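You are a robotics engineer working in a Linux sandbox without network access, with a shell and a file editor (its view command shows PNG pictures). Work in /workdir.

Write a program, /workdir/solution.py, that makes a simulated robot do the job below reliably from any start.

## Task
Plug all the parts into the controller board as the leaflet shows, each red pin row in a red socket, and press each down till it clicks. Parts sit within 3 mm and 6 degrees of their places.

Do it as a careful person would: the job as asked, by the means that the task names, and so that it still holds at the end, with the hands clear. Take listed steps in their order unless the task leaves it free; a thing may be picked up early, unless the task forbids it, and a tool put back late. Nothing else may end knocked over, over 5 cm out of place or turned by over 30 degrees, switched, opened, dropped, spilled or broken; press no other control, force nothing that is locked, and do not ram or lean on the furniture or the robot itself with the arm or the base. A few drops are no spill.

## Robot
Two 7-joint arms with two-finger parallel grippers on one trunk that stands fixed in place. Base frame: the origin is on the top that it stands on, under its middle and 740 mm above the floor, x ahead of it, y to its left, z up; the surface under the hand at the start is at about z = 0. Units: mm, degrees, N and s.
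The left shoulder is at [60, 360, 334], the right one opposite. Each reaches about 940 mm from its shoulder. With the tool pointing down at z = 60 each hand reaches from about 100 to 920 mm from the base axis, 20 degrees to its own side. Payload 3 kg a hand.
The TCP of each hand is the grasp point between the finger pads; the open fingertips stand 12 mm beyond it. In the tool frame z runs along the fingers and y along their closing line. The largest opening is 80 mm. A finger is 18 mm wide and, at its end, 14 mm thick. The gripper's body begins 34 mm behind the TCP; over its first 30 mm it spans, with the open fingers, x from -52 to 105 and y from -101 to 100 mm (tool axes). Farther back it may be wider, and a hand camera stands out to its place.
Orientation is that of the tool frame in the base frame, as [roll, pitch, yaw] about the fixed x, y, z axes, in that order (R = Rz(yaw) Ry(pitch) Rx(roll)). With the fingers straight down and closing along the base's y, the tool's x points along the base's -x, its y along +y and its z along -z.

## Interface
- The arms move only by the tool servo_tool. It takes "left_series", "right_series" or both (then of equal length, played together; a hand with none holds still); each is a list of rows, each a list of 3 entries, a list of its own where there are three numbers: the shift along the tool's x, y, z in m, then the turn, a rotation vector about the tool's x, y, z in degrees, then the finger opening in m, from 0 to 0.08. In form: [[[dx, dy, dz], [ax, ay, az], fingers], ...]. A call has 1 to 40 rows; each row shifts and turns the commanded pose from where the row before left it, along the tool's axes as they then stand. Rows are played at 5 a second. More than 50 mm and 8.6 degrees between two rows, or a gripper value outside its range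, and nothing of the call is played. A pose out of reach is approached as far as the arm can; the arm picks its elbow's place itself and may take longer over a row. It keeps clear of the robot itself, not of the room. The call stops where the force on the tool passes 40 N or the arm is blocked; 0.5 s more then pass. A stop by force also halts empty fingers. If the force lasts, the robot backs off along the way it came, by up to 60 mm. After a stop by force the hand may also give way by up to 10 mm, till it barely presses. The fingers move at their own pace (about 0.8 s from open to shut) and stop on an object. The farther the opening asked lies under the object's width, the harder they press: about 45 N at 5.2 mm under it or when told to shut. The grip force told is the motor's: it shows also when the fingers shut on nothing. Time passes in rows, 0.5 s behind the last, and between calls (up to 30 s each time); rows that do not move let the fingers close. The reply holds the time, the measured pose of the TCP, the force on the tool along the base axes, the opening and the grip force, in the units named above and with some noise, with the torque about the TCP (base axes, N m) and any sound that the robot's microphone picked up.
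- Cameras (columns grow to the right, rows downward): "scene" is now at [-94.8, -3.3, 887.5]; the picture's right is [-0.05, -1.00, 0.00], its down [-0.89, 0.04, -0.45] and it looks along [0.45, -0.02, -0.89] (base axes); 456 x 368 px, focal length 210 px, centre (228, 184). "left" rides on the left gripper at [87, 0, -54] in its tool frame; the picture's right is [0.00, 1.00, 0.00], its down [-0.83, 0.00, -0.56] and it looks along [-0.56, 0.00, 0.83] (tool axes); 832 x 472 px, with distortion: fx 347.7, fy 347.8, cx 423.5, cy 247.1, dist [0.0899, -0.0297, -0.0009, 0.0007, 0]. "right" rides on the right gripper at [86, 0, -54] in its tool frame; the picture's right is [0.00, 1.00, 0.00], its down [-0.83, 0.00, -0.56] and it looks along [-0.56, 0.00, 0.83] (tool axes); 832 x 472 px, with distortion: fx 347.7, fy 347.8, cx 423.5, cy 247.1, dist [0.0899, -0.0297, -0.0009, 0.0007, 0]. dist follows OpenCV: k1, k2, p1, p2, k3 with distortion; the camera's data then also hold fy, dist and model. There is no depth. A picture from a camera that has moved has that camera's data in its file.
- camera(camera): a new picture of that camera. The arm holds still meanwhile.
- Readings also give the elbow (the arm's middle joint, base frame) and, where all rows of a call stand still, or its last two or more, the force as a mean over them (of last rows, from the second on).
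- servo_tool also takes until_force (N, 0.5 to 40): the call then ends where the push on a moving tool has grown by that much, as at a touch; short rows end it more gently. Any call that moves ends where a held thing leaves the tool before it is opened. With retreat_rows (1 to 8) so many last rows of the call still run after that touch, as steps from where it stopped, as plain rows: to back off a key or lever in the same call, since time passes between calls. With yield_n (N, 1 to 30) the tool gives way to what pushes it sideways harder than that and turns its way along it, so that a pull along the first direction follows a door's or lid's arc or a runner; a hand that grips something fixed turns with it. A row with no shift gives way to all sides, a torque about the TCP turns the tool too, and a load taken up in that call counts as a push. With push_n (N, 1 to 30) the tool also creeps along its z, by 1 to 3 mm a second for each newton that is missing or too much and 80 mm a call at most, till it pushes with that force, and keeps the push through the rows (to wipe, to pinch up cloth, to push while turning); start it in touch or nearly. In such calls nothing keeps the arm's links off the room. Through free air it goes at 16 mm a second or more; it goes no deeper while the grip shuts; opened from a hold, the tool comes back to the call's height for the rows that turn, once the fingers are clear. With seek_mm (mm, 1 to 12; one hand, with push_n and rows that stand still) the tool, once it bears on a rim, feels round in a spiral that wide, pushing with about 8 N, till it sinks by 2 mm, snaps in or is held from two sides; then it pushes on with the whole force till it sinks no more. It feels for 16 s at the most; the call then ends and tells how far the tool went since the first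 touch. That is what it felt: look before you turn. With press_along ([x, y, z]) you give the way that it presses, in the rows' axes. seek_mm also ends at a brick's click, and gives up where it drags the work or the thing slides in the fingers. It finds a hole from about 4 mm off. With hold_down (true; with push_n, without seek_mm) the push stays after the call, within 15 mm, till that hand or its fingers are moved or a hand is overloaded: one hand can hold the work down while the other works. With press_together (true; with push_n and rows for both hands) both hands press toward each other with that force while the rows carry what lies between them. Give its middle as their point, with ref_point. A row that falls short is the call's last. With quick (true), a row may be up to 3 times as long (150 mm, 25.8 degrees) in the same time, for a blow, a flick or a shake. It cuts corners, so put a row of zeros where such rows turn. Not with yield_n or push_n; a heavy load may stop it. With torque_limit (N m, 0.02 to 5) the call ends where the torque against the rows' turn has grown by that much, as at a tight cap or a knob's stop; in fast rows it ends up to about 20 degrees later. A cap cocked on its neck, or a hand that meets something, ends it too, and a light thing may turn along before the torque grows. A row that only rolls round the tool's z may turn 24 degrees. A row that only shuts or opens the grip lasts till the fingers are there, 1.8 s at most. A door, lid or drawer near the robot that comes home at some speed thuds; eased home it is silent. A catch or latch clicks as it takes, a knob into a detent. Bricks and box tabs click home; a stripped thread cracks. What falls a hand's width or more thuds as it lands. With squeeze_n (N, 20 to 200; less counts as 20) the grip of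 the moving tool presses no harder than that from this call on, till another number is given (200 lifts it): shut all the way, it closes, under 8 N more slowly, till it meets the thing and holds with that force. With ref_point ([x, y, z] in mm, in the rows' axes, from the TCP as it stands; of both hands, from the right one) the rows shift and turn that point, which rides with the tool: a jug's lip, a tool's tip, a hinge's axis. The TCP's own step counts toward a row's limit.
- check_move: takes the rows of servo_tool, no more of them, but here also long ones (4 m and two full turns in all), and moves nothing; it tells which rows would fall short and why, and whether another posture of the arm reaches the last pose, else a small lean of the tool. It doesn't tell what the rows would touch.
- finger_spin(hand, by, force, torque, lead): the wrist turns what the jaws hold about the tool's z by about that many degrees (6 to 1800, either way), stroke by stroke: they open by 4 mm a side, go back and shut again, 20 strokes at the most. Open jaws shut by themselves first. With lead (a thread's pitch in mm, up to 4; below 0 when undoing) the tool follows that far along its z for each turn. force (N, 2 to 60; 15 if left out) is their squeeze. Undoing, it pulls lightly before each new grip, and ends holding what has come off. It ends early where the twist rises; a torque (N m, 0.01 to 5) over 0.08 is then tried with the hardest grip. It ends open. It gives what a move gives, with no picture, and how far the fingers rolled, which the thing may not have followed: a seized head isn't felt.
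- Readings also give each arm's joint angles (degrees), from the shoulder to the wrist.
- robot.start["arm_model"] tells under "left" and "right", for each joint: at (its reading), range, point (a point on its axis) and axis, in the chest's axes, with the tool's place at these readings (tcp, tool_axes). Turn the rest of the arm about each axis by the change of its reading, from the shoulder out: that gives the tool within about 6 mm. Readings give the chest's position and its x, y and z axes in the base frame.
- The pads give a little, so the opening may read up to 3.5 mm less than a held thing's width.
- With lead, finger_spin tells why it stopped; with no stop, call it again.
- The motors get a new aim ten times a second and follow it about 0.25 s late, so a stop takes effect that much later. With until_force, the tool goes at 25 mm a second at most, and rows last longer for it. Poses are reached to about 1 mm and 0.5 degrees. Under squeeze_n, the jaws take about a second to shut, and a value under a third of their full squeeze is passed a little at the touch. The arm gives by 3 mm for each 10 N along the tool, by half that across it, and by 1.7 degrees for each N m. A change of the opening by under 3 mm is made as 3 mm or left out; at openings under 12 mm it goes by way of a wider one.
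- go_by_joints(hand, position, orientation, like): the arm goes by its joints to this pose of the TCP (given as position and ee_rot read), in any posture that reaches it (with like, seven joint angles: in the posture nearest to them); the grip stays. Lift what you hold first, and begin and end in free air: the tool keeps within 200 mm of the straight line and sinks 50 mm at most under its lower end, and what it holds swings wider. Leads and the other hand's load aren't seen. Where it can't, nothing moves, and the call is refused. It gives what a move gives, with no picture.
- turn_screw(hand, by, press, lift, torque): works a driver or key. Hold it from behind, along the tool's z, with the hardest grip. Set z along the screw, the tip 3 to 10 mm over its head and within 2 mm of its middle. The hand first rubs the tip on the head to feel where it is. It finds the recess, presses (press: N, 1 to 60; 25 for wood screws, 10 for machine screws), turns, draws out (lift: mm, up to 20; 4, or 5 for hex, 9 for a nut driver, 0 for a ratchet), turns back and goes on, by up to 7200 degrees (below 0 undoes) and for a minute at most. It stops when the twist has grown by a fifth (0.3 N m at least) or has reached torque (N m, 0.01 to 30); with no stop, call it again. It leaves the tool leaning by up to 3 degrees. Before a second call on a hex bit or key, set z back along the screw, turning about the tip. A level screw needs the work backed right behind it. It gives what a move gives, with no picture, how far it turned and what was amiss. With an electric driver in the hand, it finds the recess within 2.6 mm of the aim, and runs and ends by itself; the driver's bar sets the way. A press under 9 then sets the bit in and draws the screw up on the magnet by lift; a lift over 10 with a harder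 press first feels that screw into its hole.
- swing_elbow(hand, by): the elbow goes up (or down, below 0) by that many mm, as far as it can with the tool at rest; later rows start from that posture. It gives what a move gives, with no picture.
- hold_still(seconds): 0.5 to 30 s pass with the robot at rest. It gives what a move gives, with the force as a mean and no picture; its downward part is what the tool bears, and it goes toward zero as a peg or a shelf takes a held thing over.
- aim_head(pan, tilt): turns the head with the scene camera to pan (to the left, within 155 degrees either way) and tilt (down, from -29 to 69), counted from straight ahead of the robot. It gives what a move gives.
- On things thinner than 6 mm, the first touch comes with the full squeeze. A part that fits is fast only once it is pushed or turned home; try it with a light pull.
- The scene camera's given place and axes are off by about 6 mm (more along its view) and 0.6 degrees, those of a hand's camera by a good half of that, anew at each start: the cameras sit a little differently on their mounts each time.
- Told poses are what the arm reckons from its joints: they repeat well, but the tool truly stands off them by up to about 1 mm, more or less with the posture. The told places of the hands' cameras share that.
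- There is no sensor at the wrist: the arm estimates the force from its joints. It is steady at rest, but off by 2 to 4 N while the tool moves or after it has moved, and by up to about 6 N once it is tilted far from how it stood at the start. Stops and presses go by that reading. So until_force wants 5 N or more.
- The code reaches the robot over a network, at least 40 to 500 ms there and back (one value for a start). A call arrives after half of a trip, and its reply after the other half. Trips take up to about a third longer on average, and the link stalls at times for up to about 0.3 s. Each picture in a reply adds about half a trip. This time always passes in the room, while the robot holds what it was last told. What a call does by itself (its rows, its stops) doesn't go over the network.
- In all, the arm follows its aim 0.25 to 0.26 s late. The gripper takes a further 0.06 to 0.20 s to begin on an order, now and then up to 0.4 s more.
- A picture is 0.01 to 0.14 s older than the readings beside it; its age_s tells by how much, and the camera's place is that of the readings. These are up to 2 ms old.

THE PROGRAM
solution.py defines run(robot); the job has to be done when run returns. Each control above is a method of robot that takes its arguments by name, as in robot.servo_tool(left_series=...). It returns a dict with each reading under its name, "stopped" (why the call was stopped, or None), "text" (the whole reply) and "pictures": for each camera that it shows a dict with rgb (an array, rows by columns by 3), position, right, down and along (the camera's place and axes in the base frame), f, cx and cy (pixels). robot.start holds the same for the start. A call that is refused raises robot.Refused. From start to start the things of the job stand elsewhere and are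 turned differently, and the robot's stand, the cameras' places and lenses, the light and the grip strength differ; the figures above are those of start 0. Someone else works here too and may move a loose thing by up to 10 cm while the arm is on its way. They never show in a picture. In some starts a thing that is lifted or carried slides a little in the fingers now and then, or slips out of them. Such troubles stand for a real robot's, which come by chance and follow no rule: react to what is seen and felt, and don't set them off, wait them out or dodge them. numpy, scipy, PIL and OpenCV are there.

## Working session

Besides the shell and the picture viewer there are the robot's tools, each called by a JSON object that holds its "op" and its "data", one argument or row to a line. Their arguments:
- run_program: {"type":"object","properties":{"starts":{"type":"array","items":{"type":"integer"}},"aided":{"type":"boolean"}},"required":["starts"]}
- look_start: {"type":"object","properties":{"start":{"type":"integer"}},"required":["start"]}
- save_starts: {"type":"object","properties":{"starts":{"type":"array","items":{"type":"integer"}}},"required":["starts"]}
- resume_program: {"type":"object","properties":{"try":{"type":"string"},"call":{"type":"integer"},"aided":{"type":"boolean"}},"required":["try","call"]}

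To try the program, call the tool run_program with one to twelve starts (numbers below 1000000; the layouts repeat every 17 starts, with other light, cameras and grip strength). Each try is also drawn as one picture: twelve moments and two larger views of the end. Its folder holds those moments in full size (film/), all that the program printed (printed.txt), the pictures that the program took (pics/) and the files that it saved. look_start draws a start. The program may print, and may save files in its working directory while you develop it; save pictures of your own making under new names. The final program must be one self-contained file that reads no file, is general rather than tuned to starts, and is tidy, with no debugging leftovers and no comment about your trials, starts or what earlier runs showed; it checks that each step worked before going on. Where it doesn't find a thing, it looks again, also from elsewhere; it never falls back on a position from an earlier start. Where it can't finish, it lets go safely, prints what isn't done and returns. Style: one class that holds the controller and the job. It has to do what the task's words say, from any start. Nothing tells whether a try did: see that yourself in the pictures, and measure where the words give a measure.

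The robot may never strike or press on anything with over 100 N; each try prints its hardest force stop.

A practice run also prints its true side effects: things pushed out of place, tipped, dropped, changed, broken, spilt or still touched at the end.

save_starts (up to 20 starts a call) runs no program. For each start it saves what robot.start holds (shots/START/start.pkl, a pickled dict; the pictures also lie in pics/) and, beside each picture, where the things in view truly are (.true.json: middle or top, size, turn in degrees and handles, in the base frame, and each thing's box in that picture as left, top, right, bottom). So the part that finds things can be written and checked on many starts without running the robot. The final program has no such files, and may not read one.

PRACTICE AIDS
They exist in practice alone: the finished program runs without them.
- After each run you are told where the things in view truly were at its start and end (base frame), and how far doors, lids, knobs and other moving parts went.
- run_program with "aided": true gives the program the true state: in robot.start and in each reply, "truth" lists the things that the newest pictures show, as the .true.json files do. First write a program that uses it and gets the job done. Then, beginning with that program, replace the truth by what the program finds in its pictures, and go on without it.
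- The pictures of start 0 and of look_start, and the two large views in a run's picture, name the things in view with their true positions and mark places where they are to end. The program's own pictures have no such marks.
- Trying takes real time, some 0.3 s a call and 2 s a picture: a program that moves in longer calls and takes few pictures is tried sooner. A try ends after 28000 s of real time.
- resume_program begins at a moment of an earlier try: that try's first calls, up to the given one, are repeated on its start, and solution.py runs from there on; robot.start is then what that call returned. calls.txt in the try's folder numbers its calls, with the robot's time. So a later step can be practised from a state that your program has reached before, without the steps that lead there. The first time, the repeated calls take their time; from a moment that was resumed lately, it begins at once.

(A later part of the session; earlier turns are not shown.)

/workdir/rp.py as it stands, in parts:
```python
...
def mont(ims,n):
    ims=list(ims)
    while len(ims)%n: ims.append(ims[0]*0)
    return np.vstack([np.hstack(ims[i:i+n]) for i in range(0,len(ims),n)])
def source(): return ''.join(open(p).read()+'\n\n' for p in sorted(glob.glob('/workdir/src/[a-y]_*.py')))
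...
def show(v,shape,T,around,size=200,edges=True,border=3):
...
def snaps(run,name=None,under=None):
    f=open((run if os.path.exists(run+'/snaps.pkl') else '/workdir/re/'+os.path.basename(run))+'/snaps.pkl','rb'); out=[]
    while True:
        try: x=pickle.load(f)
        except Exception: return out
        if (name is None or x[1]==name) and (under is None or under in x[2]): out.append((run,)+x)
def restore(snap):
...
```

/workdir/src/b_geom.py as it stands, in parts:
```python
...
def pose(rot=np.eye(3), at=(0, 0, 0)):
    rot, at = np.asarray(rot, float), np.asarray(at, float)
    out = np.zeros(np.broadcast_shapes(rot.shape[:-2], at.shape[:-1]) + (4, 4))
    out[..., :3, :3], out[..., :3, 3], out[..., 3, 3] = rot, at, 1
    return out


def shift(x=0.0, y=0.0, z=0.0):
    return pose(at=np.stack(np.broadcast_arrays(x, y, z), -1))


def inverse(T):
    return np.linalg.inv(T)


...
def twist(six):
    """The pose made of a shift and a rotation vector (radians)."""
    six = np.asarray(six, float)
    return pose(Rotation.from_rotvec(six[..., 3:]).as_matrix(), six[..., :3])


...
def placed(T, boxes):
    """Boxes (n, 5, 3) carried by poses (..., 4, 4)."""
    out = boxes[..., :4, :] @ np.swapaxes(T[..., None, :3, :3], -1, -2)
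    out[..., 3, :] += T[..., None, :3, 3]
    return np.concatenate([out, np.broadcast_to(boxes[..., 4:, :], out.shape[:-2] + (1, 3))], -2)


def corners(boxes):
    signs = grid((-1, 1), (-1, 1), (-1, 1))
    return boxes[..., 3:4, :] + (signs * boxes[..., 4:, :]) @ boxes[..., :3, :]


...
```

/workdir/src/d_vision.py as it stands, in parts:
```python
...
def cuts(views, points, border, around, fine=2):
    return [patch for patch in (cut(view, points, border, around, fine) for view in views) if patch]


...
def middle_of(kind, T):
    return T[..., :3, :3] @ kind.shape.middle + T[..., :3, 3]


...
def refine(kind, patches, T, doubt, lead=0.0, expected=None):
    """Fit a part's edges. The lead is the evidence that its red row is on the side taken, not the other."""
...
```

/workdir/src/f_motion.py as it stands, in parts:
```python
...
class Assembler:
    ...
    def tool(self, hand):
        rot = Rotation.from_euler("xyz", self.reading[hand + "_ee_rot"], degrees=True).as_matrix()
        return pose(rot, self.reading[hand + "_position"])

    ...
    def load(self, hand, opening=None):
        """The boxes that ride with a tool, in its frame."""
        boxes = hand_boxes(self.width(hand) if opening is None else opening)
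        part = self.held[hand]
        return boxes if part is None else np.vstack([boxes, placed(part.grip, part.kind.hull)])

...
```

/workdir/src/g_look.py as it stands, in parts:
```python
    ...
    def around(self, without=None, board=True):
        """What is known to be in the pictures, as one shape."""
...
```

```bash
cd /workdir && cat dev.py e6.py smoke.py rp.py ed.py build.py; cat t27.py t23.py t22.py
```

```text
# dev wrapper appended to the build: records the replies, traces methods, saves snapshots
import io, pickle, time, traceback, copy, os
class Recorder:
    def __init__(s,robot):
        s.robot=robot; s.start=robot.start; s.Refused=robot.Refused; s.n=0; s.out=open('calls.pkl','wb'); s.dbg=open('dbg.txt','w'); s.t=0; s.stack=[]
        s.put('start',{},robot.start)
    def put(s,name,kw,r):
        if isinstance(r,dict):
            r=dict(r); r['pictures']={c:{k:v for k,v in p.items() if k!='rgb'} for c,p in r.get('pictures',{}).items()}; s.t=r.get('time',s.t)
        pickle.dump((name,kw,r),s.out); s.out.flush()
    def __getattr__(s,name):
        def call(**kw):
            s.n+=1
            try: r=getattr(s.robot,name)(**kw)
            except s.Refused as e: s.put(name,kw,str(e)); s.note('REFUSED',name,str(e)[:200]); raise
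            s.put(name,kw,r); t=r.get('text','')
            if r.get('stopped') or 'heard' in t: s.note('  !',name,str(r.get('stopped')).split(': ',1)[-1][:60],t[t.find('heard'):][:30] if 'heard' in t else '')
            return r
        return call
    def note(s,*a): print(f'{s.n:4d} {s.t:6.1f}',*a,file=s.dbg,flush=True)
class Saver(pickle.Pickler):
    def persistent_id(s,o):
        if o is Record: return 'Record'
        if isinstance(o,Record):
            if any(o is k for k in KINDS): return o.name
            if 'image' in vars(o): return ('view',o.n,o.hand,o.pose.tolist(),0,o.robot.boxes.tolist())
def brief(v):
    if isinstance(v,np.ndarray):
        if v.shape==(4,4): return '<%s z%s y%.0f>'%(np.round(v[:3,3],1).tolist(),np.round(v[:3,2],2).tolist(),np.degrees(np.arctan2(v[1,0],v[0,0])))
        return str(np.round(v,1).tolist()) if v.size<8 else 'arr%s'%(v.shape,)
    if isinstance(v,Record):
        d=vars(v)
        if 'kind' in d: return d['kind'].name
        if 'name' in d: return d['name']
        if 'image' in d: return 'view'
        return '{'+' '.join(f'{k}={brief(x)}' for k,x in d.items() if k not in('patches','boxes','coming','touch','level'))+'}'
    if isinstance(v,(list,tuple)): return '['+' '.join(brief(x) for x in v[:6])+']'
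    if isinstance(v,(float,np.floating)): return f'{v:.2f}'
    return str(v)
QUIET={'tool','joints','width','load','room','stand','postures','rest_posture','ground','lying','scenery','around','glide','settle','swing','look','route','force','fingers','travel','socket','where','look_at','clearance','reachable','seats','loose','move_board','steer','steady_look','stances','obstacles','seat_cost','seat_stances','missing','top_view','patches_at','open_steps','back_off','close_views','survey','sight_pads','note_clutter','find_leaflet','sight_board','meeting'}
def desc(g): return f"[{'xyz'[np.abs(g.tool[:3,1]).argmax()]}{g.width:.0f}/{g.opening:.0f} a{angle(g.tool[:3,2],-UP):.0f} tip{np.round(carry(g.tool,(0,0,TIP)),0).astype(int).tolist()} sk{apart(g.tool,g.coming)[1]:.0f} c{g.cost:.1f}]"
def off(s,h):
    p=s.held[h]; T=s.tool(h)@(p.grip if p else shift(z=TIP)); d=[(inverse(s.seats(x)[0])@T)[:3,3] for x in STEPS]; return min(d,key=np.linalg.norm)
def traced(name,f):
    def g(s,*a,**k):
        R=s.robot; t=time.process_time(); R.depth=R.__dict__.get('depth',0)+1
        if name in SNAP and not s.robot.__dict__.get('nosnap') and R.__dict__.get('snap',True):
            fh=io.BytesIO(); sv=Saver(fh); sv.lens=s.lens; sv.dump(({k_:(v if k_!='reading' else {**v,'pictures':{}}) for k_,v in vars(s).items() if k_ not in('robot','lens','views')},{h:s.lens[h].light for h in HANDS},a,k))
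            with open('snaps.pkl','ab') as out: pickle.dump((R.n,name,list(R.stack),fh.getvalue()),out)
        R.stack.append(name)
        if name=='press': p0=off(s,a[0])
        try: r=f(s,*a,**k)
        except Setback as e: R.note(' '*R.depth+name,'SETBACK',e); raise
        finally: R.depth-=1; R.stack.pop()
        if name=='measure':
            d=inverse(a[2])@r.pose; R.note(' '*R.depth+'measure',len(a[1]),'d',np.round(a[2][:3,:3]@d[:3,3],1).tolist(),'%.1f deg e%.1f sh%.2f m%.1f sp%.1f seen%.2f lead%.0f'%(apart(d,np.eye(4))[1],r.edges,r.share,r.mean,r.spill,r.seen,r.lead))
        elif name=='sight_socket': R.note(' '*R.depth+'board',brief(s.board),'%.2f'%np.degrees(np.arctan2(s.board[1,0],s.board[0,0])))
        elif name in('choose_grip','choose_meeting') and r:
            g=r[1] if name=='choose_grip' else r[0]; R.note(' '*R.depth+name,brief(a[0]),r[0] if name=='choose_grip' else '',desc(g),f'({time.process_time()-t:.0f})')
        elif name=='inspect': R.note(' '*R.depth+name,brief(a[0]),brief(a[0].pose),'lead%.0f'%a[0].lead,r,f'({time.process_time()-t:.0f})')
        elif name=='grasp': R.note(' '*R.depth+name,a[0],'w',s.width(a[0]),s.reading[a[0]+'_grasp_force'],'F',s.reading[a[0]+'_force'],'short',np.round((inverse(s.tool(a[0]))@a[3])[:3,3],1).tolist())
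        elif name=='reach': R.note(' '*R.depth+name,brief(a[2]) if len(a)>2 else '','dz %.1f'%(r-a[1])[2,3] if r is not None else 'FAIL '+str(np.round((inverse(a[1])@s.tool(a[0]))[:3,3],1)))
        elif name=='press': R.note(' '*R.depth+name,a[1],k,r,'from',np.round(p0,1).tolist(),'to',np.round(off(s,a[0]),1).tolist())
        elif name not in QUIET|{'fit','examine','line_up','let_go','pick_up','locate','secure','plug_in','pull_free'} or (name in('travel','look_at') and not r): R.note(' '*R.depth+name,*[brief(x) for x in a],'->',brief(r),f'({time.process_time()-t:.1f})')
        return r
    return g
SNAP={'fit','measure','sight_socket','choose_grip','choose_meeting','inspect','plug_in','examine','sits','take_stock','travel','put_down'}
_look=Assembler.look
def _numbered(s,h):
    v=_look(s,h); v.n=s.robot.n; return v
Assembler.look=_numbered
for _n,_f in list(vars(Assembler).items()):
    if callable(_f) and not _n.startswith('_') and _n not in QUIET-{'travel','look_at'}: setattr(Assembler,_n,traced(_n,_f))
LIMIT,GIVEUP=1300,3
class Dev(Assembler):
    count=None
    def fit(s,step):
        if s.reading['time']>LIMIT: raise TimeoutError('dev limit')
        s.robot.note('FIT',STEPS.index(step),step[0].name)
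        s.robot.count[step]=s.robot.count.get(step,0)+1
        return Assembler.fit(s,step)
    def open_steps(s): return [x for x in Assembler.open_steps(s) if s.robot.count.get(x,0)<GIVEUP]
def run(robot):
    R=Recorder(robot); R.count={}; s=Dev(R)
    try: s.finish(s.assemble())
    except Exception: traceback.print_exc(file=R.dbg); R.dbg.flush(); print(traceback.format_exc()[-200:])
    print(round(s.reading['time']),s.clicks,round(time.process_time()),[STEPS.index(x) for x in Assembler.open_steps(s)],list(R.count.values()))
# runs the built solution.py (as the runner loads it) on the mock; argv: layout, sim-time limit
import sys,os,runpy
from rp import *
exec(source()); exec(open('mock.py').read())
S=int(sys.argv[1]); s,V,truth=cached(S); P=pickle.load(open(f'cache/{S}_parts.pkl','rb')); KN={k.name:k for k in KINDS}
D=pickle.load(open(f'cache/{S}.pkl','rb')); st=Replay(D['run']).start; s.board=s.mat=upright(shift(z=-s.mat[2,3])@s.mat)
m=Mock(st,s.mat,s.leaflet,[(KN[n],grounded(KN[n],T,s.ground())) for n,T in P['parts']],seed=S)
G=runpy.run_path('solution.py'); os.makedirs(f'mock/{S}',exist_ok=True); os.chdir(f'mock/{S}'); os.system('rm -f snap_*')
G['run'].__globals__.update(G)
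if len(sys.argv)>2: G['run'].__globals__['LIMIT']=float(sys.argv[2])
G['run'](m); print(S,m.log)
# replay helpers: load(src) gives the solution's namespace; Replay feeds recorded replies
import pickle,glob,sys,os,numpy as np,cv2
cv2.setNumThreads(1)
def calls(run):
    f=open(run+'/calls.pkl','rb'); out=[]
    while True:
        try: out.append(pickle.load(f))
        except Exception: return out
_files={}
def picfile(run,n,c):
    if n==0: return f'{run}/pics/000_{c}.png'
    if run not in _files:
        F=sorted([f for f in glob.glob(run+'/pics/*.png') if not os.path.basename(f).startswith('000')],key=lambda f:int(os.path.basename(f).split('_')[0]))
        N=[k for k,x in enumerate(calls(run)) if x[0]=='camera']; _files[run]=dict(zip(N,F[-len(N):]))
    return _files[run][n]
def with_rgb(run,n,r):
    r=dict(r); r['pictures']={c:{**p,'rgb':cv2.imread(picfile(run,n,c))[...,::-1].copy()} for c,p in r.get('pictures',{}).items()}
    return r
class Replay:
    class Refused(Exception): pass
    class Done(Exception): pass
    def __init__(s,run,n=0,stop=10**9):
        s.run=os.path.abspath(run); s.C=calls(run); s.n=n; s.stop=stop; s.start=with_rgb(s.run,0,s.C[0][2])
    def __getattr__(s,name):
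        def call(**kw):
            s.n+=1
            if s.n>=min(len(s.C),s.stop+1): raise s.Done()
            nm,k,r=s.C[s.n]
            if nm!=name: raise s.Done(f'diverged at {s.n}: {nm} vs {name}')
            if isinstance(r,str): raise s.Refused(r)
            return with_rgb(s.run,s.n,r)
        return call
def mont(ims,n):
    ims=list(ims)
    while len(ims)%n: ims.append(ims[0]*0)
    return np.vstack([np.hstack(ims[i:i+n]) for i in range(0,len(ims),n)])
def source(): return ''.join(open(p).read()+'\n\n' for p in sorted(glob.glob('/workdir/src/[a-y]_*.py')))
def view_at(s,R,n):
    "the view of picture call n for assembler s"
    k=n
    while 'left_position' not in R.C[k][2]: k-=1
    s.reading=R.C[k][2]; R.n=n-1; s.robot=R
    return s.look(R.C[n][1]['camera'])
def show(v,shape,T,around,size=200,edges=True,border=3):
    g=sys.modules['__main__'].__dict__; cut,corners,placed,draw=(g[k] for k in('cut','corners','placed','draw'))
    p=cut(v,corners(placed(T,shape.boxes)),border,around,fine=4)
    if p is None: return np.zeros((size,size,3),np.uint8)
    d,f=draw(p,placed(T,shape.boxes)); lab=np.where((f>=0)&(d<p.hidden),shape.group[f//3]*3+f%3+1,0).astype(np.float32)
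    n=max(p.image.shape[:2]); z=size/n; im=cv2.resize(p.image,None,fx=z,fy=z,interpolation=cv2.INTER_CUBIC); lab=cv2.resize(lab,im.shape[1::-1],interpolation=cv2.INTER_NEAREST)
    e=(np.diff(lab,axis=0)[:,1:]!=0)|(np.diff(lab,axis=1)[1:]!=0); w=im[:-1,:-1]
    if edges: w[e]=w[e]*.5+np.array([0,.5,.5])
    out=np.zeros((size,size,3),np.float32); out[:im.shape[0],:im.shape[1]]=im[::-1,::-1][:size,:size]
    return (np.clip(out,0,1)**.75*255).astype(np.uint8)[...,::-1].copy()
def cached(S):
    g=sys.modules['__main__'].__dict__; D=pickle.load(open(f'/workdir/cache/{S}.pkl','rb')); R=Replay('/workdir/'+D['run']); s=g['Assembler'](R); vars(s).update(D['state'])
    for h in s.lens: s.lens[h].light=D['light'][h]
    for v in D['views']: v.image=v.image.astype(np.float32)/255; v.lens=s.lens[v.hand]
    return s,D['views'],D['truth']
import io,functools
@functools.lru_cache(64)
def _img(run,n,h): return cv2.imread(picfile(run,n,h))[...,::-1].astype(np.float32)/255
_R={}
def snaps(run,name=None,under=None):
    f=open((run if os.path.exists(run+'/snaps.pkl') else '/workdir/re/'+os.path.basename(run))+'/snaps.pkl','rb'); out=[]
    while True:
        try: x=pickle.load(f)
        except Exception: return out
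        if (name is None or x[1]==name) and (under is None or under in x[2]): out.append((run,)+x)
def restore(snap):
    "assembler, args, kwargs at a snapshot"
    g=sys.modules['__main__'].__dict__; run,n,name,stack,data=snap
    if run not in _R: R=Replay(run); _R[run]=(R,g['Assembler'](R))
    R,s0=_R[run]; s=object.__new__(g['Assembler']); vars(s).update(vars(s0)); R.n=n
    class L(pickle.Unpickler):
        def persistent_load(_,i):
            if i=='Record': return g['Record']
            if isinstance(i,str): return next(k for k in g['KINDS'] if k.name==i)
            return g['Record'](n=i[1],hand=i[2],pose=np.array(i[3]),tool=np.array(i[4]),robot=g['shaped'](np.array(i[5])),lens=s.lens[i[2]],image=_img(R.run,i[1],i[2]))
    state,light,a,k=L(io.BytesIO(data)).load(); vars(s).update(state)
    for h in light: s.lens[h].light=light[h]
    return s,a,k
def sub(f,a,b):
    f=f if '/' in f or f.endswith('.py') else __import__('glob').glob(f'/workdir/src/{f}_*.py')[0]
    s=open(f).read(); assert s.count(a)==1,(f,a,s.count(a)); open(f,'w').write(s.replace(a,b))
import sys
parts=sys.argv[1:]
src=''
for p in parts:
    t=open(p).read().rstrip('\n'); src=(src[:-1] if t.startswith('    ') else src)+t+'\n\n\n'
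open('solution.py','w').write(src.rstrip('\n')+'\n')
compile(src,'solution.py','exec')
from rp import *
exec(source())
np.set_printoptions(suppress=True,linewidth=200,precision=1)
def squared(kind, grip):
    axis = grip[:3, np.abs(grip[1, :3]).argmax()]
    grip = twist([0, 0, 0, *np.cross(axis * np.sign(axis[1]), [0, 1, 0])]) @ grip
    return shift(y=-middle_of(kind, grip)[1]) @ grip
S=[x for run in sorted(glob.glob('runs/014_*')) for x in snaps(run,'examine')]; rows=[]
for x in S[int(sys.argv[1])::2]:
    s,a,k=restore(x); h,views=a; part=s.held[h]; own=[v for v in views if v.hand==h][0]; tool=own.tool; kind=part.kind
    G=squared(kind,part.grip); T=tool@G; patches=cuts([own],corners(placed(T,kind.hull)),14,s.around(part))
    f=refine(kind,patches,T,((2,2,2),(6,6,6),tool[:3,:3]),part.lead); D=inverse(tool)@f.pose; Q=squared(kind,D)
    rv=np.degrees(Rotation.from_matrix(D[:3,:3]@Q[:3,:3].T).as_rotvec()); ry=np.degrees(Rotation.from_matrix(Q[:3,:3]@G[:3,:3].T).as_rotvec())[1]
    g=refine(kind,patches,T,((1.2,.4,1),(.7,3,.7),tool[:3,:3]),part.lead); E=inverse(tool)@g.pose; rv2=np.degrees(Rotation.from_matrix(E[:3,:3]@G[:3,:3].T).as_rotvec())
    rows.append((x[0][-2:],x[1],h,kind.name,part.hold.width,middle_of(kind,D)-middle_of(kind,G),rv+[0,ry,0],f.edges,f.share,middle_of(kind,E)-middle_of(kind,G),rv2,g.edges,g.share,apart(own.tool,s.tool(h))[0],k.get('fresh')))
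pickle.dump(rows,open(f'/tmp/t27_{sys.argv[1]}.pkl','wb'))
from rp import *
exec(source())
np.set_printoptions(suppress=True,linewidth=200)
S=[x for run in sorted(glob.glob('runs/014_*')) for x in snaps(run,'sight_socket')]
print(len(S)); ims=[]
for x in S:
    s,(view,step),k=restore(x); seat=s.seats(step)[0]
    patches = cuts([view], corners(box(seat[:3, 3] - 6 * UP, (110, 100, 12), seat[:3, :3])), 0, s.around(board=False))
    T=align(BOARD, patches, s.board, (2, 2, 0.8), (0.3, 0.3, 1), smears=(2, 1, 0.5, 0, 0)); j=judge(BOARD,patches,T); e=edge_match(BOARD,patches,T)
    d=(inverse(s.board@shift(*step[1:],SEAT))@T@shift(*step[1:],SEAT))
    print(x[0][-2:],x[1],step[0].name[:5],untwist(d)[:3].round(1),np.degrees(untwist(d)[3:]).round(1),'m%.1f e%.0f s%.2f'%(j.mean,*e),end=' | ' if len(ims)%2==0 else '\n')
    p=patches[0]; im=p.image.copy(); art=paint(p,BOARD,T); lab=cv2.resize(art.label.astype(np.float32),None,fx=.5,fy=.5,interpolation=cv2.INTER_NEAREST); ed=(np.diff(lab,axis=0)[:,1:]!=0)|(np.diff(lab,axis=1)[1:]!=0); w=im[:-1,:-1]; w[ed]=w[ed]*.6+np.array([0,.4,.4])
    im=cv2.resize((im[::-1,::-1,::-1]**.7*255).astype(np.uint8),(500,330)); cv2.putText(im,f'{x[0][-2:]}:{x[1]} m{j.mean:.1f}',(2,12),0,.5,(0,255,255),1); ims.append((j.mean,im))
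ims.sort(key=lambda x:x[0]); cv2.imwrite('/tmp/a.png',mont([i[1] for i in ims[:12:2]],3))
from rp import *
exec(source())
np.set_printoptions(suppress=True,linewidth=200)
S=[x for run in sorted(glob.glob('runs/014_*')) for x in snaps(run,'measure','examine')]
print(len(S)); rnd=np.random.default_rng(int(sys.argv[1])); ims=[]
for i in sorted(rnd.choice(len(S),24,replace=False)):
    s,a,k=restore(S[i]); f=s.measure(*a,**k); part=a[0]
    for v in a[1][-1:]:
        im=np.hstack([show(v,part.kind.shape,f.pose,s.around(part),190,e,6) for e in (False,True)])
        cv2.putText(im,f'{S[i][0][-2:]}:{S[i][1]} e{f.edges:.0f} s{f.share:.2f} m{f.mean:.1f} sp{f.spill:.1f} {S[i][3][-2][:4]}',(2,12),0,.45,(0,255,0),1); ims.append(im)
cv2.imwrite('/tmp/a.png',mont(ims,4))
```

```bash
cd /workdir && export OMP_NUM_THREADS=1 OPENBLAS_NUM_THREADS=1 && cat mock.py && cat m2.py && sed -i 's/tool=own.tool/tool=s.tool(h)/; s/apart(own.tool,s.tool(h))\[0\]/0/' t27.py && ls /tmp/t27* ; head -60 runs/014_start35/dbg.txt | cut -c1-200
```

```text
# kinematic stand-in for the robot, with pictures drawn from the box models; exec'd after the solution source
import pickle
class Mock:
    class Refused(Exception): pass
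    def __init__(s,start,mat,leaflet,parts,seed=0,err=1.0):
        s.rnd=np.random.default_rng(seed); s.mat=mat; s.board=mat@twist([*s.rnd.normal(0,.5,2),0,0,0,s.rnd.normal(0,.004)]); s.leaflet=leaflet
        s.parts=[Record(kind=k,pose=T,by={},seated=False,foam=T[2,2]>.98 and T[2,3]>17) for k,T in parts]; s.base=start; s.time=0; s.log=[]
        s.arm={h:read_arm(start,h) for h in HANDS}; s.q={h:np.array(start[h+'_joint angles'],float) for h in HANDS}
        s.T={h:arm_shape(s.arm[h],s.q[h][None])[0][0] for h in HANDS}; s.w={h:80. for h in HANDS}; s.ask=dict(s.w)
        s.lens={h:read_lens(start['pictures'][h]) for h in HANDS}
        s.mount={h:inverse(pose(Rotation.from_euler('xyz',start[h+'_ee_rot'],degrees=True).as_matrix(),start[h+'_position']))@told_pose(start['pictures'][h]) for h in HANDS}
        s.err={h:twist(s.rnd.normal(0,1,6)*np.repeat([2,.004],3)*err) for h in HANDS}; s.off={h:shift(*s.rnd.normal(0,.5,3)*err) for h in HANDS}
        s.start={**start,**s.reply(),'pictures':{h:s.picture(h,False) for h in HANDS}}
    def true(s,h): return s.off[h]@s.T[h]
    def reply(s,stopped=None,text=''):
        r=dict(stopped=stopped,text=text,time=s.time,pictures={})
        for h in HANDS:
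            r.update({h+'_position':s.T[h][:3,3].round(1).tolist(),h+'_ee_rot':Rotation.from_matrix(s.T[h][:3,:3]).as_euler('xyz',degrees=True).round(2).tolist(),h+'_force':[0,0,0],h+'_width':s.w[h],h+'_joint angles':s.q[h].round(1).tolist(),h+'_grasp_force':0})
        return r
    def picture(s,h,real=True):
        p=dict(s.base['pictures'][h]); C=s.T[h]@s.mount[h]; p.update(position=C[:3,3],right=C[:3,0],down=C[:3,1],along=C[:3,2])
        if not real: return p
        W=[(np.eye(4),TABLE),(s.mat,TRAY),(s.board,BOARD),(s.leaflet,LEAFLET),(s.mat,shape_of(('yellow',(150,100),472,180,0,50)))]+[(x.pose,x.kind.shape) for x in s.parts]
        for g in HANDS: W+=[(s.true(g),finger_pads(s.w[g])),(s.true(g),shaped(hand_boxes(s.w[g])[2:(6 if g==h else None)],COLOUR['white']))]
        W=joined(*W); v=Record(lens=s.lens[h],pose=s.true(h)@s.mount[h]@s.err[h],image=np.zeros((472,832,3),np.float32),robot=NOTHING)
        pt=patch_of(v,np.zeros(2,int),v.lens.size,1,NOTHING,2); d,f=draw(pt,W.boxes)
        shade=(0.7+0.3*np.abs(W.boxes[:,:3,2])).ravel(); col=np.repeat(PAINTS[W.colour],3,0)*shade[:,None]
        im=np.vstack([col,[.5,.5,.5]]).astype(np.float32)[f]; im=blur(cv2.resize(im,(832,472),interpolation=cv2.INTER_AREA),.7)
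        p['rgb']=(np.clip(im+s.rnd.normal(0,.008,im.shape),0,1)*255).astype(np.uint8); return p
    def camera(s,camera):
        s.time+=.35; s.last=s.picture(camera); return dict(stopped=None,text='',time=s.time,pictures={camera:s.last})
    def place(s,h,T):
        s.T[h]=T
        for p in s.parts:
            if h in p.by and len(p.by)==1: p.pose=s.true(h)@p.by[h]; p.foam=p.foam and p.pose[2,3]<FOAM+p.kind.pins+1
    def hole(s,p):
        best=(99,None)
        for k,x,y in STEPS:
            if k is p.kind:
                for S in s.board@shift(x,y,SEAT)@HALF_TURNS[:2]:
                    d=inverse(S)@p.pose; e=np.abs((carry(d,grid((-6,6),(-6,6),[-k.pins]))-grid((-6,6),(-6,6),[0]))[:,:2]).max() if k is not KNOB else np.hypot(*d[:2,3])
                    if e<best[0] and d[2,2]>.99: best=(e,S)
        return best
    def contact(s,h):
        B=placed(s.true(h),hand_boxes(s.w[h])); G=np.vstack([TABLE.boxes,placed(s.mat,TRAY.boxes),placed(s.leaflet,LEAFLET.boxes)]); BH=placed(s.board,BOARD_HULL)
        o=OTHER[h]; O=placed(s.true(o),hand_boxes(s.w[o])); others=[placed(p.pose,p.kind.hull) for p in s.parts if h not in p.by]
        for name,X in (('ground',G),('board',BH),('other hand',O),('part',np.vstack(others))):
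            if box_gaps(B,X,1).min()<-.15: return name
        for p in s.parts:
            if h in p.by and len(p.by)==1:
                H=placed(p.pose,p.kind.hull); e,S=s.hole(p)
                if e<.7:
                    if (inverse(S)@p.pose)[2,3]<(6 if p.kind is KNOB else p.kind.pins-2.5): return 'in socket'
                elif box_gaps(H,BH,1).min()<-.15: return 'held on board'
                if box_gaps(H[:p.kind.solid] if p.foam else H,G,1).min()<-1.5: return 'held on ground'
                if box_gaps(H,np.vstack([O]+others),1).min()<-.5: return 'held on other'
    def grip(s,h,w):
        if abs(w-s.ask[h])<.01: return
        s.ask[h]=w; s.time+=.8; mine=[p for p in s.parts if h in p.by]
        if w>s.w[h]:
            s.w[h]=w
            for p in mine:
                del p.by[h]
                for g in p.by: p.by[g]=inverse(s.true(g))@p.pose
                if not p.by and s.hole(p)[0]>.7:
                    fall=box_gaps(placed(p.pose,p.kind.hull),np.vstack([TABLE.boxes,placed(s.mat,TRAY.boxes),placed(s.board,BOARD_HULL)]),300).min(); p.pose=shift(z=-max(fall,0))@p.pose
                    if fall>3: s.log.append(('DROP',p.kind.name,round(fall),s.time))
            return
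        if mine: return
        for p in s.parts:
            L=inverse(s.true(h))@p.pose
            if np.linalg.norm(L[:3,3])>70: continue
            for it in range(2):
                o=grid(np.arange(-8.75,9,.5),[0],np.arange(-5.25,12,.5)); H=placed(L,p.kind.shape.boxes if p.kind is KNOB else p.kind.hull)
                a=first_hit(o+[0,-s.w[h]/2-.5,0],np.array([0,1.,0]),H)[0]; b=first_hit(o+[0,s.w[h]/2+.5,0],np.array([0,-1.,0]),H)[0]
                if not np.isfinite(a.min()) or a.min()>s.w[h] or b.min()>s.w[h] or min(a.min(),b.min())<-1: break
                c=o[np.isfinite(a)].mean(0); lo,hi=a.min()-s.w[h]/2-.5,s.w[h]/2+.5-b.min()
                if it==0:
                    ax=L[:3,:3].T[np.abs(L[1,:3]).argmax()] if p.kind is not KNOB else unit(np.array([0,1.,0])-L[:3,2]*L[1,2]); ax=ax*np.sign(ax[1]); L=shift(*c)@twist([0,0,0,*np.cross(ax,[0,1,0])])@shift(*-c)@L
                elif hi-lo>w:
                    p.by[h]=shift(y=-(lo+hi)/2)@L; s.w[h]=hi-lo-1; p.seated=False
                    if len(p.by)==1: p.pose=s.true(h)@p.by[h]
                    return
        s.w[h]=w
    def servo_tool(s,left_series=None,right_series=None,until_force=None,push_n=None,seek_mm=None,**kw):
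        h='left' if left_series else 'right'; rows=left_series or right_series; assert len(rows)<=40; s.time+=.8; stop=None; text=''
        for d,a,w in rows:
            assert np.linalg.norm(d)<=.05 and np.linalg.norm(a)<=8.6 and 0<=w<=.08
            s.time+=max(.2,np.linalg.norm(d)*40 if until_force else 0); n=int(np.linalg.norm(d)*1000/(.5 if until_force else 8))+1; T0=s.T[h]
            if np.any(d) or np.any(a):
                was=s.contact(h)
                for k in range(1,n+1):
                    s.place(h,T0@twist(np.r_[np.multiply(d,1000),np.radians(a)]*k/n)); c=s.contact(h)
                    if c and c!=was: stop='force: '+c; break
                path=follow(s.arm[h],s.q[h],s.T[h])
                if path is None: s.place(h,T0); s.log.append(('short',s.time)); break
                s.q[h]=path[-1]
                if stop:
                    if not until_force: s.log.append(('HIT',h,stop,s.time))
                    break
            s.grip(h,w*1000)
        if push_n:
            s.time+=3; mine=[p for p in s.parts if h in p.by]
            for p in mine or [p for p in s.parts if np.linalg.norm(p.pose[:2,3]-s.T[h][:2,3])<25]:
                e,S=s.hole(p)
                if e<.7+(seek_mm or 0) and not p.seated:
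                    if p.kind is KNOB: S=pose(upright(p.pose)[:3,:3],S[:3,3])
                    if mine: s.place(h,pose(s.T[h][:3,:3],s.T[h][:3,3]+S[:3,3]-p.pose[:3,3])); p.by[h]=inverse(s.true(h))@S
                    p.pose=S; p.seated=True; text='heard: snap'; s.log.append(('snap',p.kind.name,round(e,1),int(apart(S,s.board)[1]),round(s.time)))
        return s.reply(stop,text)
    def go_by_joints(s,hand,position,orientation,like):
        q0=s.q[hand]; q=np.array(like); s.time+=np.abs(q-q0).max()/45+1; n=int(np.abs(q-q0).max()/3)+2; was=s.contact(hand)
        for k in np.linspace(0,1,n)[1:]:
            s.q[hand]=q0+k*(q-q0); s.place(hand,arm_shape(s.arm[hand],s.q[hand][None])[0][0]); c=s.contact(hand)
            if c and c!=was: s.log.append(('HIT swing',hand,c,s.time)); return s.reply('force: '+c)
        return s.reply()
    def hold_still(s,seconds): s.time+=seconds; return s.reply()
# full job in the mock, on the stock poses of a cached layout
import sys,os,time
from rp import *
exec(source()); exec(open('dev.py').read()); exec(open('e6.py').read()); exec(open('mock.py').read())
S=int(sys.argv[1]); s,V,truth=cached(S); P=pickle.load(open(f'cache/{S}_parts.pkl','rb')); KN={k.name:k for k in KINDS}
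D=pickle.load(open(f'cache/{S}.pkl','rb')); st=Replay(D['run']).start; s.board=s.mat=upright(shift(z=-s.mat[2,3])@s.mat)
m=Mock(st,s.mat,s.leaflet,[(KN[n],grounded(KN[n],T,s.ground())) for n,T in P['parts']],seed=S)
os.makedirs(f'mock/{S}',exist_ok=True); os.chdir(f'mock/{S}'); os.system('rm -f snap_*'); run(m); print(S,m.log)
/tmp/t27_0.pkl
/tmp/t27_1.pkl
   6    6.4   find_kit [view view] -> True (3.7)
  13   22.6   calibrate left -> [view view view] (5.2)
  24   42.0   calibrate right -> [view view view] (4.9)
  28   48.4  get_bearings 0 -> [view view view view view view] (18.0)
  28   48.4  take_stock [view view view view view view] -> None (64.1)
  28   48.4 FIT 0 stepper driver
  32   83.9    inspect stepper driver <[479.4, 311.6, 9.4] z[-0.85, -0.46, -0.26] y-151> lead213 True (1)
  32   83.9    choose_grip stepper driver left [y20/30 a89 tip[-6, 0, -5] sk0 c0.7] (3)
  37   93.8    measure 1 d [0.1, -0.5, 0.0] 0.5 deg e32.6 sh0.71 m0.9 sp0.2 seen1.00 lead560
  43  102.3   ! servo_tool the force on the tool changed by as much as was asked; the c 
  44  103.1    reach 1.35 dz -0.1
  45  104.1    grasp left w 19.8 41.6 F [-1.3, -1.1, -1.4] short [-0.5, 0.4, -0.4]
  49  108.3    measure 1 d [-0.6, -1.7, -1.0] 1.9 deg e17.5 sh0.40 m-1.0 sp0.5 seen1.04 lead878
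  49  108.3    examine SETBACK it cannot be made out in the fingers
  49  108.3   fit SETBACK it cannot be made out in the fingers
  52  115.9   ! servo_tool the force on the tool changed by as much as was asked; the c 
  54  119.3   put_down left -> None (0.3)
  54  119.3  empty_hands -> None (0.3)
  54  119.3 FIT 0 stepper driver
  58  124.0    inspect stepper driver <[411.0, 181.2, 19.4] z[0.91, -0.33, -0.26] y-20> lead408 True (1)
  58  124.0    choose_grip stepper driver left [y20/31 a100 tip[2, 0, -2] sk0 c1.4] (3)
  62  131.5    measure 1 d [-0.2, 0.3, 0.0] 0.2 deg e46.7 sh0.77 m1.0 sp0.1 seen1.01 lead759
  70  141.6    reach 1.01 dz 0.0
  71  142.6    grasp left w 19.5 41.7 F [-0.7, 1.0, 1.1] short [0.1, 0.1, -0.2]
  75  146.8    measure 1 d [0.5, -0.7, -0.1] 1.2 deg e54.9 sh0.67 m0.5 sp0.4 seen1.09 lead1147
  75  146.8    choose_meeting left  [x9/21 a1 tip[0, 0, 11] sk0 c0.7] (2)
  82  158.9     measure 2 d [1.8, -0.4, -0.1] 6.8 deg e19.9 sh0.39 m-0.4 sp0.4 seen1.03 lead1392
  82  158.9     examine SETBACK it cannot be made out in the fingers
  82  158.9    hand_over SETBACK it cannot be made out in the fingers
  82  158.9   fit SETBACK it cannot be made out in the fingers
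  86  169.0   ! servo_tool the force on the tool changed by as much as was asked; the c 
  88  172.7   put_down left -> None (0.5)
  88  172.7  empty_hands -> None (0.5)
  88  172.7 FIT 0 stepper driver
  92  176.9    inspect stepper driver <[248.7, 355.2, 9.8] z[0.14, -0.85, 0.5] y96> lead256 True (1)
  92  176.9    choose_grip stepper driver left [y20/33 a80 tip[1, 0, -4] sk1 c1.1] (4)
  94  183.3 REFUSED go_by_joints it found no way there; nothing moved
  96  186.0 REFUSED go_by_joints it found no way there; nothing moved
  98  189.7 REFUSED go_by_joints it found no way there; nothing moved
  98  189.7    travel left [-55.7, 16.8, 11.1, 163.2, -136.7, -18.3, 10.0] -> False (0.1)
  98  189.7    pick_up SETBACK the arm finds no way to it
  98  189.7   fit SETBACK the arm finds no way to it
  98  189.7  empty_hands -> None (0.0)
  98  189.7 FIT 1 stepper driver
 102  194.2    inspect stepper driver <[411.9, 238.6, 19.8] z[0.0, 0.01, 1.0] y-91> lead362 True (1)
 102  194.2    choose_grip stepper driver left [x9/21 a0 tip[0, 1, 10] sk0 c0.7] (1)
 106  199.7    measure 1 d [-0.0, 0.1, -0.0] 0.5 deg e18.0 sh0.57 m1.8 sp0.0 seen1.00 lead682
 115  210.5    reach None dz 0.0
 116  211.5    grasp left w 7.6 42.2 F [-0.6, 2.6, 2.0] short [0.4, -1.0, -0.1]
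 117  212.8   ! servo_tool the force on the tool changed by as much as was asked; the c 
 123  219.5    measure 1 d [0.1, -0.3, -0.3] 1.0 deg e30.2 sh0.51 m-0.6 sp0.2 seen0.98 lead741
 123  219.5    examine SETBACK it cannot be made out in the fingers
 123  219.5   fit SETBACK it cannot be made out in the fingers
 126  226.4   ! servo_tool the force on the tool changed by as much as was asked; the c 
 128  230.0   put_down left -> None (0.3)
 128  230.0  empty_hands -> None (0.3)
 128  230.0 FIT 1 stepper driver
 132  234.4    inspect stepper driver <[384.3, 385.0, 9.3] z[-0.01, -0.97, -0.26] y-90> lead221 True (1)
 132  234.4    choose_grip stepper driver left [y20/30 a98 tip[-5, 0, -3] sk0 c0.8] (3)
 136  242.8    measure 1 d [0.0, -0.0, 0.0] 0.4 deg e39.7 sh0.78 m0.9 sp0.0 seen1.02 lead532
```

```bash
cd /workdir && export OMP_NUM_THREADS=1 OPENBLAS_NUM_THREADS=1 && cat t29.py; python3 - <<'E'
import pickle,numpy as np
np.set_printoptions(suppress=True,linewidth=200,precision=1)
R=sum([pickle.load(open(f'/tmp/t27_{k}.pkl','rb')) for k in (0,1)],[])
R.sort(key=lambda r:r[11])
print(len(R))
for r in R[:24]: print(r[0],r[1],r[2][0],r[3][:7],'w%.0f'%r[4],r[5],r[6],'e%.1f s%.2f'%r[7:9],'|',r[9],r[10],'e%.1f s%.2f'%r[11:13])
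E
```

```text
from rp import *
exec(source())
np.set_printoptions(suppress=True,linewidth=200,precision=2)
_ls=least_squares
def least_squares(f,x,**k):
    r=_ls(f,x,**k); print('   x',r.x[:3],np.degrees(r.x[3:6]),'res t %.2f r %.2f'%tuple(np.sqrt((r.fun[:18].reshape(3,2,3)**2).mean((0,2)))),r.fun[24:]); return r
out={}
for run in sorted(glob.glob('runs/014_*')):
    s,a,k=restore(snaps(run,'take_stock')[0]); R=s.robot; V=a[0]; old={h:s.mount[h].copy() for h in HANDS}; s.mount=Assembler(R).mount; s.glide=lambda *a,**k:0
    for h in HANDS:
        N=iter([v.n for v in V[:6] if v.hand==h]); s.look_at=lambda *a,**k:view_at(s,R,next(N)); print(run[-2:],h); s.calibrate(h); print('   board',s.board[:3,3],'vs old',(inverse(old[h])@s.mount[h])[:3,3])
    out[run]=s.mount
pickle.dump(out,open('mount14.pkl','wb'))
233
39 463 r card re w26 [0.3 0.  1.2] [1.5 5.  5.8] e-6.3 s-0.15 | [0.6 0.2 0.9] [-0.3  4.7  0.4] e-7.7 s-0.19
38 557 l process w18 [-1.2  0.3  1.9] [-0.4  1.5  2. ] e4.6 s0.04 | [-0.3  0.5  1.3] [-0.1  1.9  0.9] e3.2 s0.03
35 49 l stepper w20 [-1.9  1.8  0.3] [-1.2 -4.5 -0.1] e13.6 s0.34 | [-1.   0.5 -0.3] [-0.2 -6.8  0.2] e5.1 s0.12
37 431 r stepper w12 [ 0.1 -0.5 -0.4] [-2.1 -5.6 -3.9] e6.7 s0.23 | [-0.  -0.7 -0.1] [ 0.1 -3.7 -0.3] e6.2 s0.21
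36 755 r blue fu w18 [-0.5  0.8  0.3] [-0.3  3.3  0.6] e7.5 s0.27 | [-0.3  0.2  0.1] [-0.1  3.   0.1] e6.6 s0.24
35 239 l stepper w20 [-3.1 -0.6  1.9] [-1.1 -0.6 -1. ] e5.0 s0.08 | [-0.8 -0.6  0.5] [-0.1 -1.  -0.1] e6.9 s0.11
37 335 r stepper w12 [ 0.5 -0.4  0.1] [-3.4 -0.5 -3.7] e8.6 s0.20 | [ 0.5 -0.6  0.1] [ 0.  -0.2 -0.3] e7.6 s0.18
40 78 r stepper w20 [ 0.6  0.2 -1.2] [-6.5 -3.3 -7.2] e8.6 s0.16 | [ 1.1 -0.3 -1.4] [ 0.1 -0.6 -0.2] e8.2 s0.16
37 267 l stepper w12 [ 0.2 -0.3 -1. ] [-0.9 -5.   0.6] e8.5 s0.28 | [ 0.6 -0.1 -1.1] [-0.2 -2.   0.2] e8.6 s0.28
38 345 r stepper w9 [ 1.8  0.1 -0.1] [ 0.3 -2.4  0.3] e10.2 s0.43 | [1.4 0.1 0.3] [ 0.1 -1.3  0. ] e8.8 s0.38
36 664 r relay w26 [-1.3  1.1 -0. ] [ 0.1 -1.4 -2.5] e13.4 s0.32 | [-0.9  0.9 -0.3] [ 0.4 -1.8 -0.1] e9.8 s0.23
36 749 r blue fu w18 [-0.9  0.9  0.1] [-0.7 -1.  -1.7] e11.1 s0.32 | [-0.6  0.5 -0.2] [ 0.  -0.8 -0. ] e10.4 s0.31
37 425 r stepper w12 [ 0.5 -1.  -0.6] [-0.4 -3.  -1. ] e11.1 s0.21 | [-0. -1. -0.] [ 0.  -2.2 -0.3] e10.8 s0.21
37 332 r stepper w12 [ 2.2 -0.7 -2.2] [-2.5 -1.3 -3.8] e16.4 s0.30 | [ 0.6 -0.8 -0.7] [-0.1 -1.1 -0.3] e10.9 s0.20
40 498 r card re w26 [-0.3 -0.3 -0.3] [-0.1  1.3  0. ] e11.4 s0.19 | [-0.4 -0.3 -0.2] [-0.   1.1  0. ] e11.2 s0.19
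38 304 l stepper w15 [ 0.5 -0.1 -0.1] [ 0.6 -0.2  2.6] e12.5 s0.25 | [ 0.6  0.2 -0.1] [-0.1 -0.2  0.4] e11.5 s0.23
38 75 l stepper w20 [ 0.2  0.2 -0.7] [-1.5  0.3 -1.7] e11.4 s0.39 | [-0.  -0.2 -0.5] [-0.2  0.1 -0. ] e11.7 s0.39
40 361 r stepper w9 [-0.8 -0.7  0.8] [ 1.2  7.6 -0.3] e14.3 s0.32 | [-0.1 -0.5 -0.3] [ 0.4  1.6 -0.4] e11.7 s0.25
39 501 l card re w24 [-0.4  0.5  0.2] [ 0.9 -0.7 -0.2] e12.1 s0.22 | [-0.3  0.5  0.1] [ 0.4 -0.7 -0.2] e12.0 s0.22
35 266 r stepper w9 [ 0.7  0.5 -1. ] [-1.  -1.6  0.5] e12.6 s0.47 | [ 0.1  0.4 -0.4] [-0.3 -0.9  0.4] e12.1 s0.47
38 177 r stepper w9 [ 0.3  0.3 -0.6] [0.6 0.5 0.2] e12.5 s0.48 | [-0.   0.3 -0.4] [ 0.3 -0.1  0.1] e12.2 s0.47
36 507 r process w44 [-3.   1.3  2.8] [ 6.8 -6.2  6.4] e27.9 s0.19 | [-1.5  1.2  1.6] [ 1.  -5.2 -0.7] e12.2 s0.09
35 321 l stepper w9 [-0.3 -0.4  0.4] [-0.8 -2.8  0.8] e12.5 s0.35 | [ 0.2 -0.3  0.1] [-0.5 -0.5  0.1] e12.5 s0.35
35 257 r stepper w9 [-2.4  0.4  0.5] [ 2.1 -4.8  3.3] e11.7 s0.35 | [-1.3  0.5 -0.1] [-0.4 -0.6  0.4] e12.6 s0.38
```

```bash
cd /workdir && export OMP_NUM_THREADS=1 OPENBLAS_NUM_THREADS=1 && cat > t30.py <<'E'
from rp import *
exec(source())
np.set_printoptions(suppress=True,linewidth=200,precision=1)
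M=pickle.load(open('mount14.pkl','rb'))
def squared(kind, grip):
    axis = grip[:3, np.abs(grip[1, :3]).argmax()]
    grip = twist([0, 0, 0, *np.cross(axis * np.sign(axis[1]), [0, 1, 0])]) @ grip
    return shift(y=-middle_of(kind, grip)[1]) @ grip
def re14(x):
    s,a,k=restore(x); s.mount=M[x[0]]; return s,a,k
def fixview(s,v):
    R=s.robot; k=v.n
    while 'left_position' not in R.C[k][2]: k-=1
    r=R.C[k][2]; v.tool=pose(Rotation.from_euler('xyz',r[v.hand+'_ee_rot'],degrees=True).as_matrix(),r[v.hand+'_position']); v.pose=v.tool@s.mount[v.hand]; return v
if __name__=='__main__':
  ims=[]
  for t in sys.argv[1:]:
    run,n=t.split(':'); x=[x for x in snaps('runs/014_start'+run,'examine') if x[1]==int(n)][0]
    s,a,k=re14(x); h,views=a; part=s.held[h]; own=fixview(s,[v for v in views if v.hand==h][0]); tool=own.tool; kind=part.kind
    G=squared(kind,part.grip); T=tool@G; patches=cuts([own],corners(placed(T,kind.hull)),14,s.around(part))
    f=refine(kind,patches,T,((2,1,2),(2,6,2),tool[:3,:3]),part.lead); D=inverse(tool)@f.pose
    im=np.hstack([show(own,kind.shape,f.pose,s.around(part),260,e,8) for e in (False,True)])
    cv2.putText(im,f'{t} e{f.edges:.0f} s{f.share:.2f} m{f.mean:.1f}',(2,12),0,.45,(0,255,0),1); ims.append(im)
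    print(t,middle_of(kind,D)-middle_of(kind,G),np.degrees(Rotation.from_matrix(D[:3,:3]@G[:3,:3].T).as_rotvec()))
  cv2.imwrite('/tmp/a.png',mont(ims,3))
E
python3 t30.py 39:463 38:557 35:49 37:431 36:755 35:239 37:335 40:78 36:507 36:664 40:498 39:501
```

```text
39:463 [-0.2  1.   1.8] [-0.   4.3  1.8]
38:557 [-1.3 -0.1  2.2] [-0.5  1.8  1. ]
35:49 [-2.5  1.1  0.5] [-0.3 -7.6  0.4]
37:431 [-0.2 -0.  -0. ] [-0.4 -5.6 -0.8]
36:755 [-0.8  0.2  0.4] [-0.4  3.4  0.4]
35:239 [-1.5 -0.1  0.8] [ 0.2 -0.4 -0.3]
37:335 [0.4 0.  0.3] [-0.9  1.8 -0.2]
40:78 [-0.4 -0.2 -0.3] [ 1.1 -2.  -1.4]
36:507 [-0.3  1.3  0.8] [ 2.4 -4.3  1. ]
36:664 [-0.9  0.2 -0.4] [ 0.4 -1.8 -1.4]
40:498 [-0.4  0.1 -0.6] [-0.3  1.   0.1]
39:501 [0.1 0.1 0.2] [ 0.8  3.1 -0. ]
```

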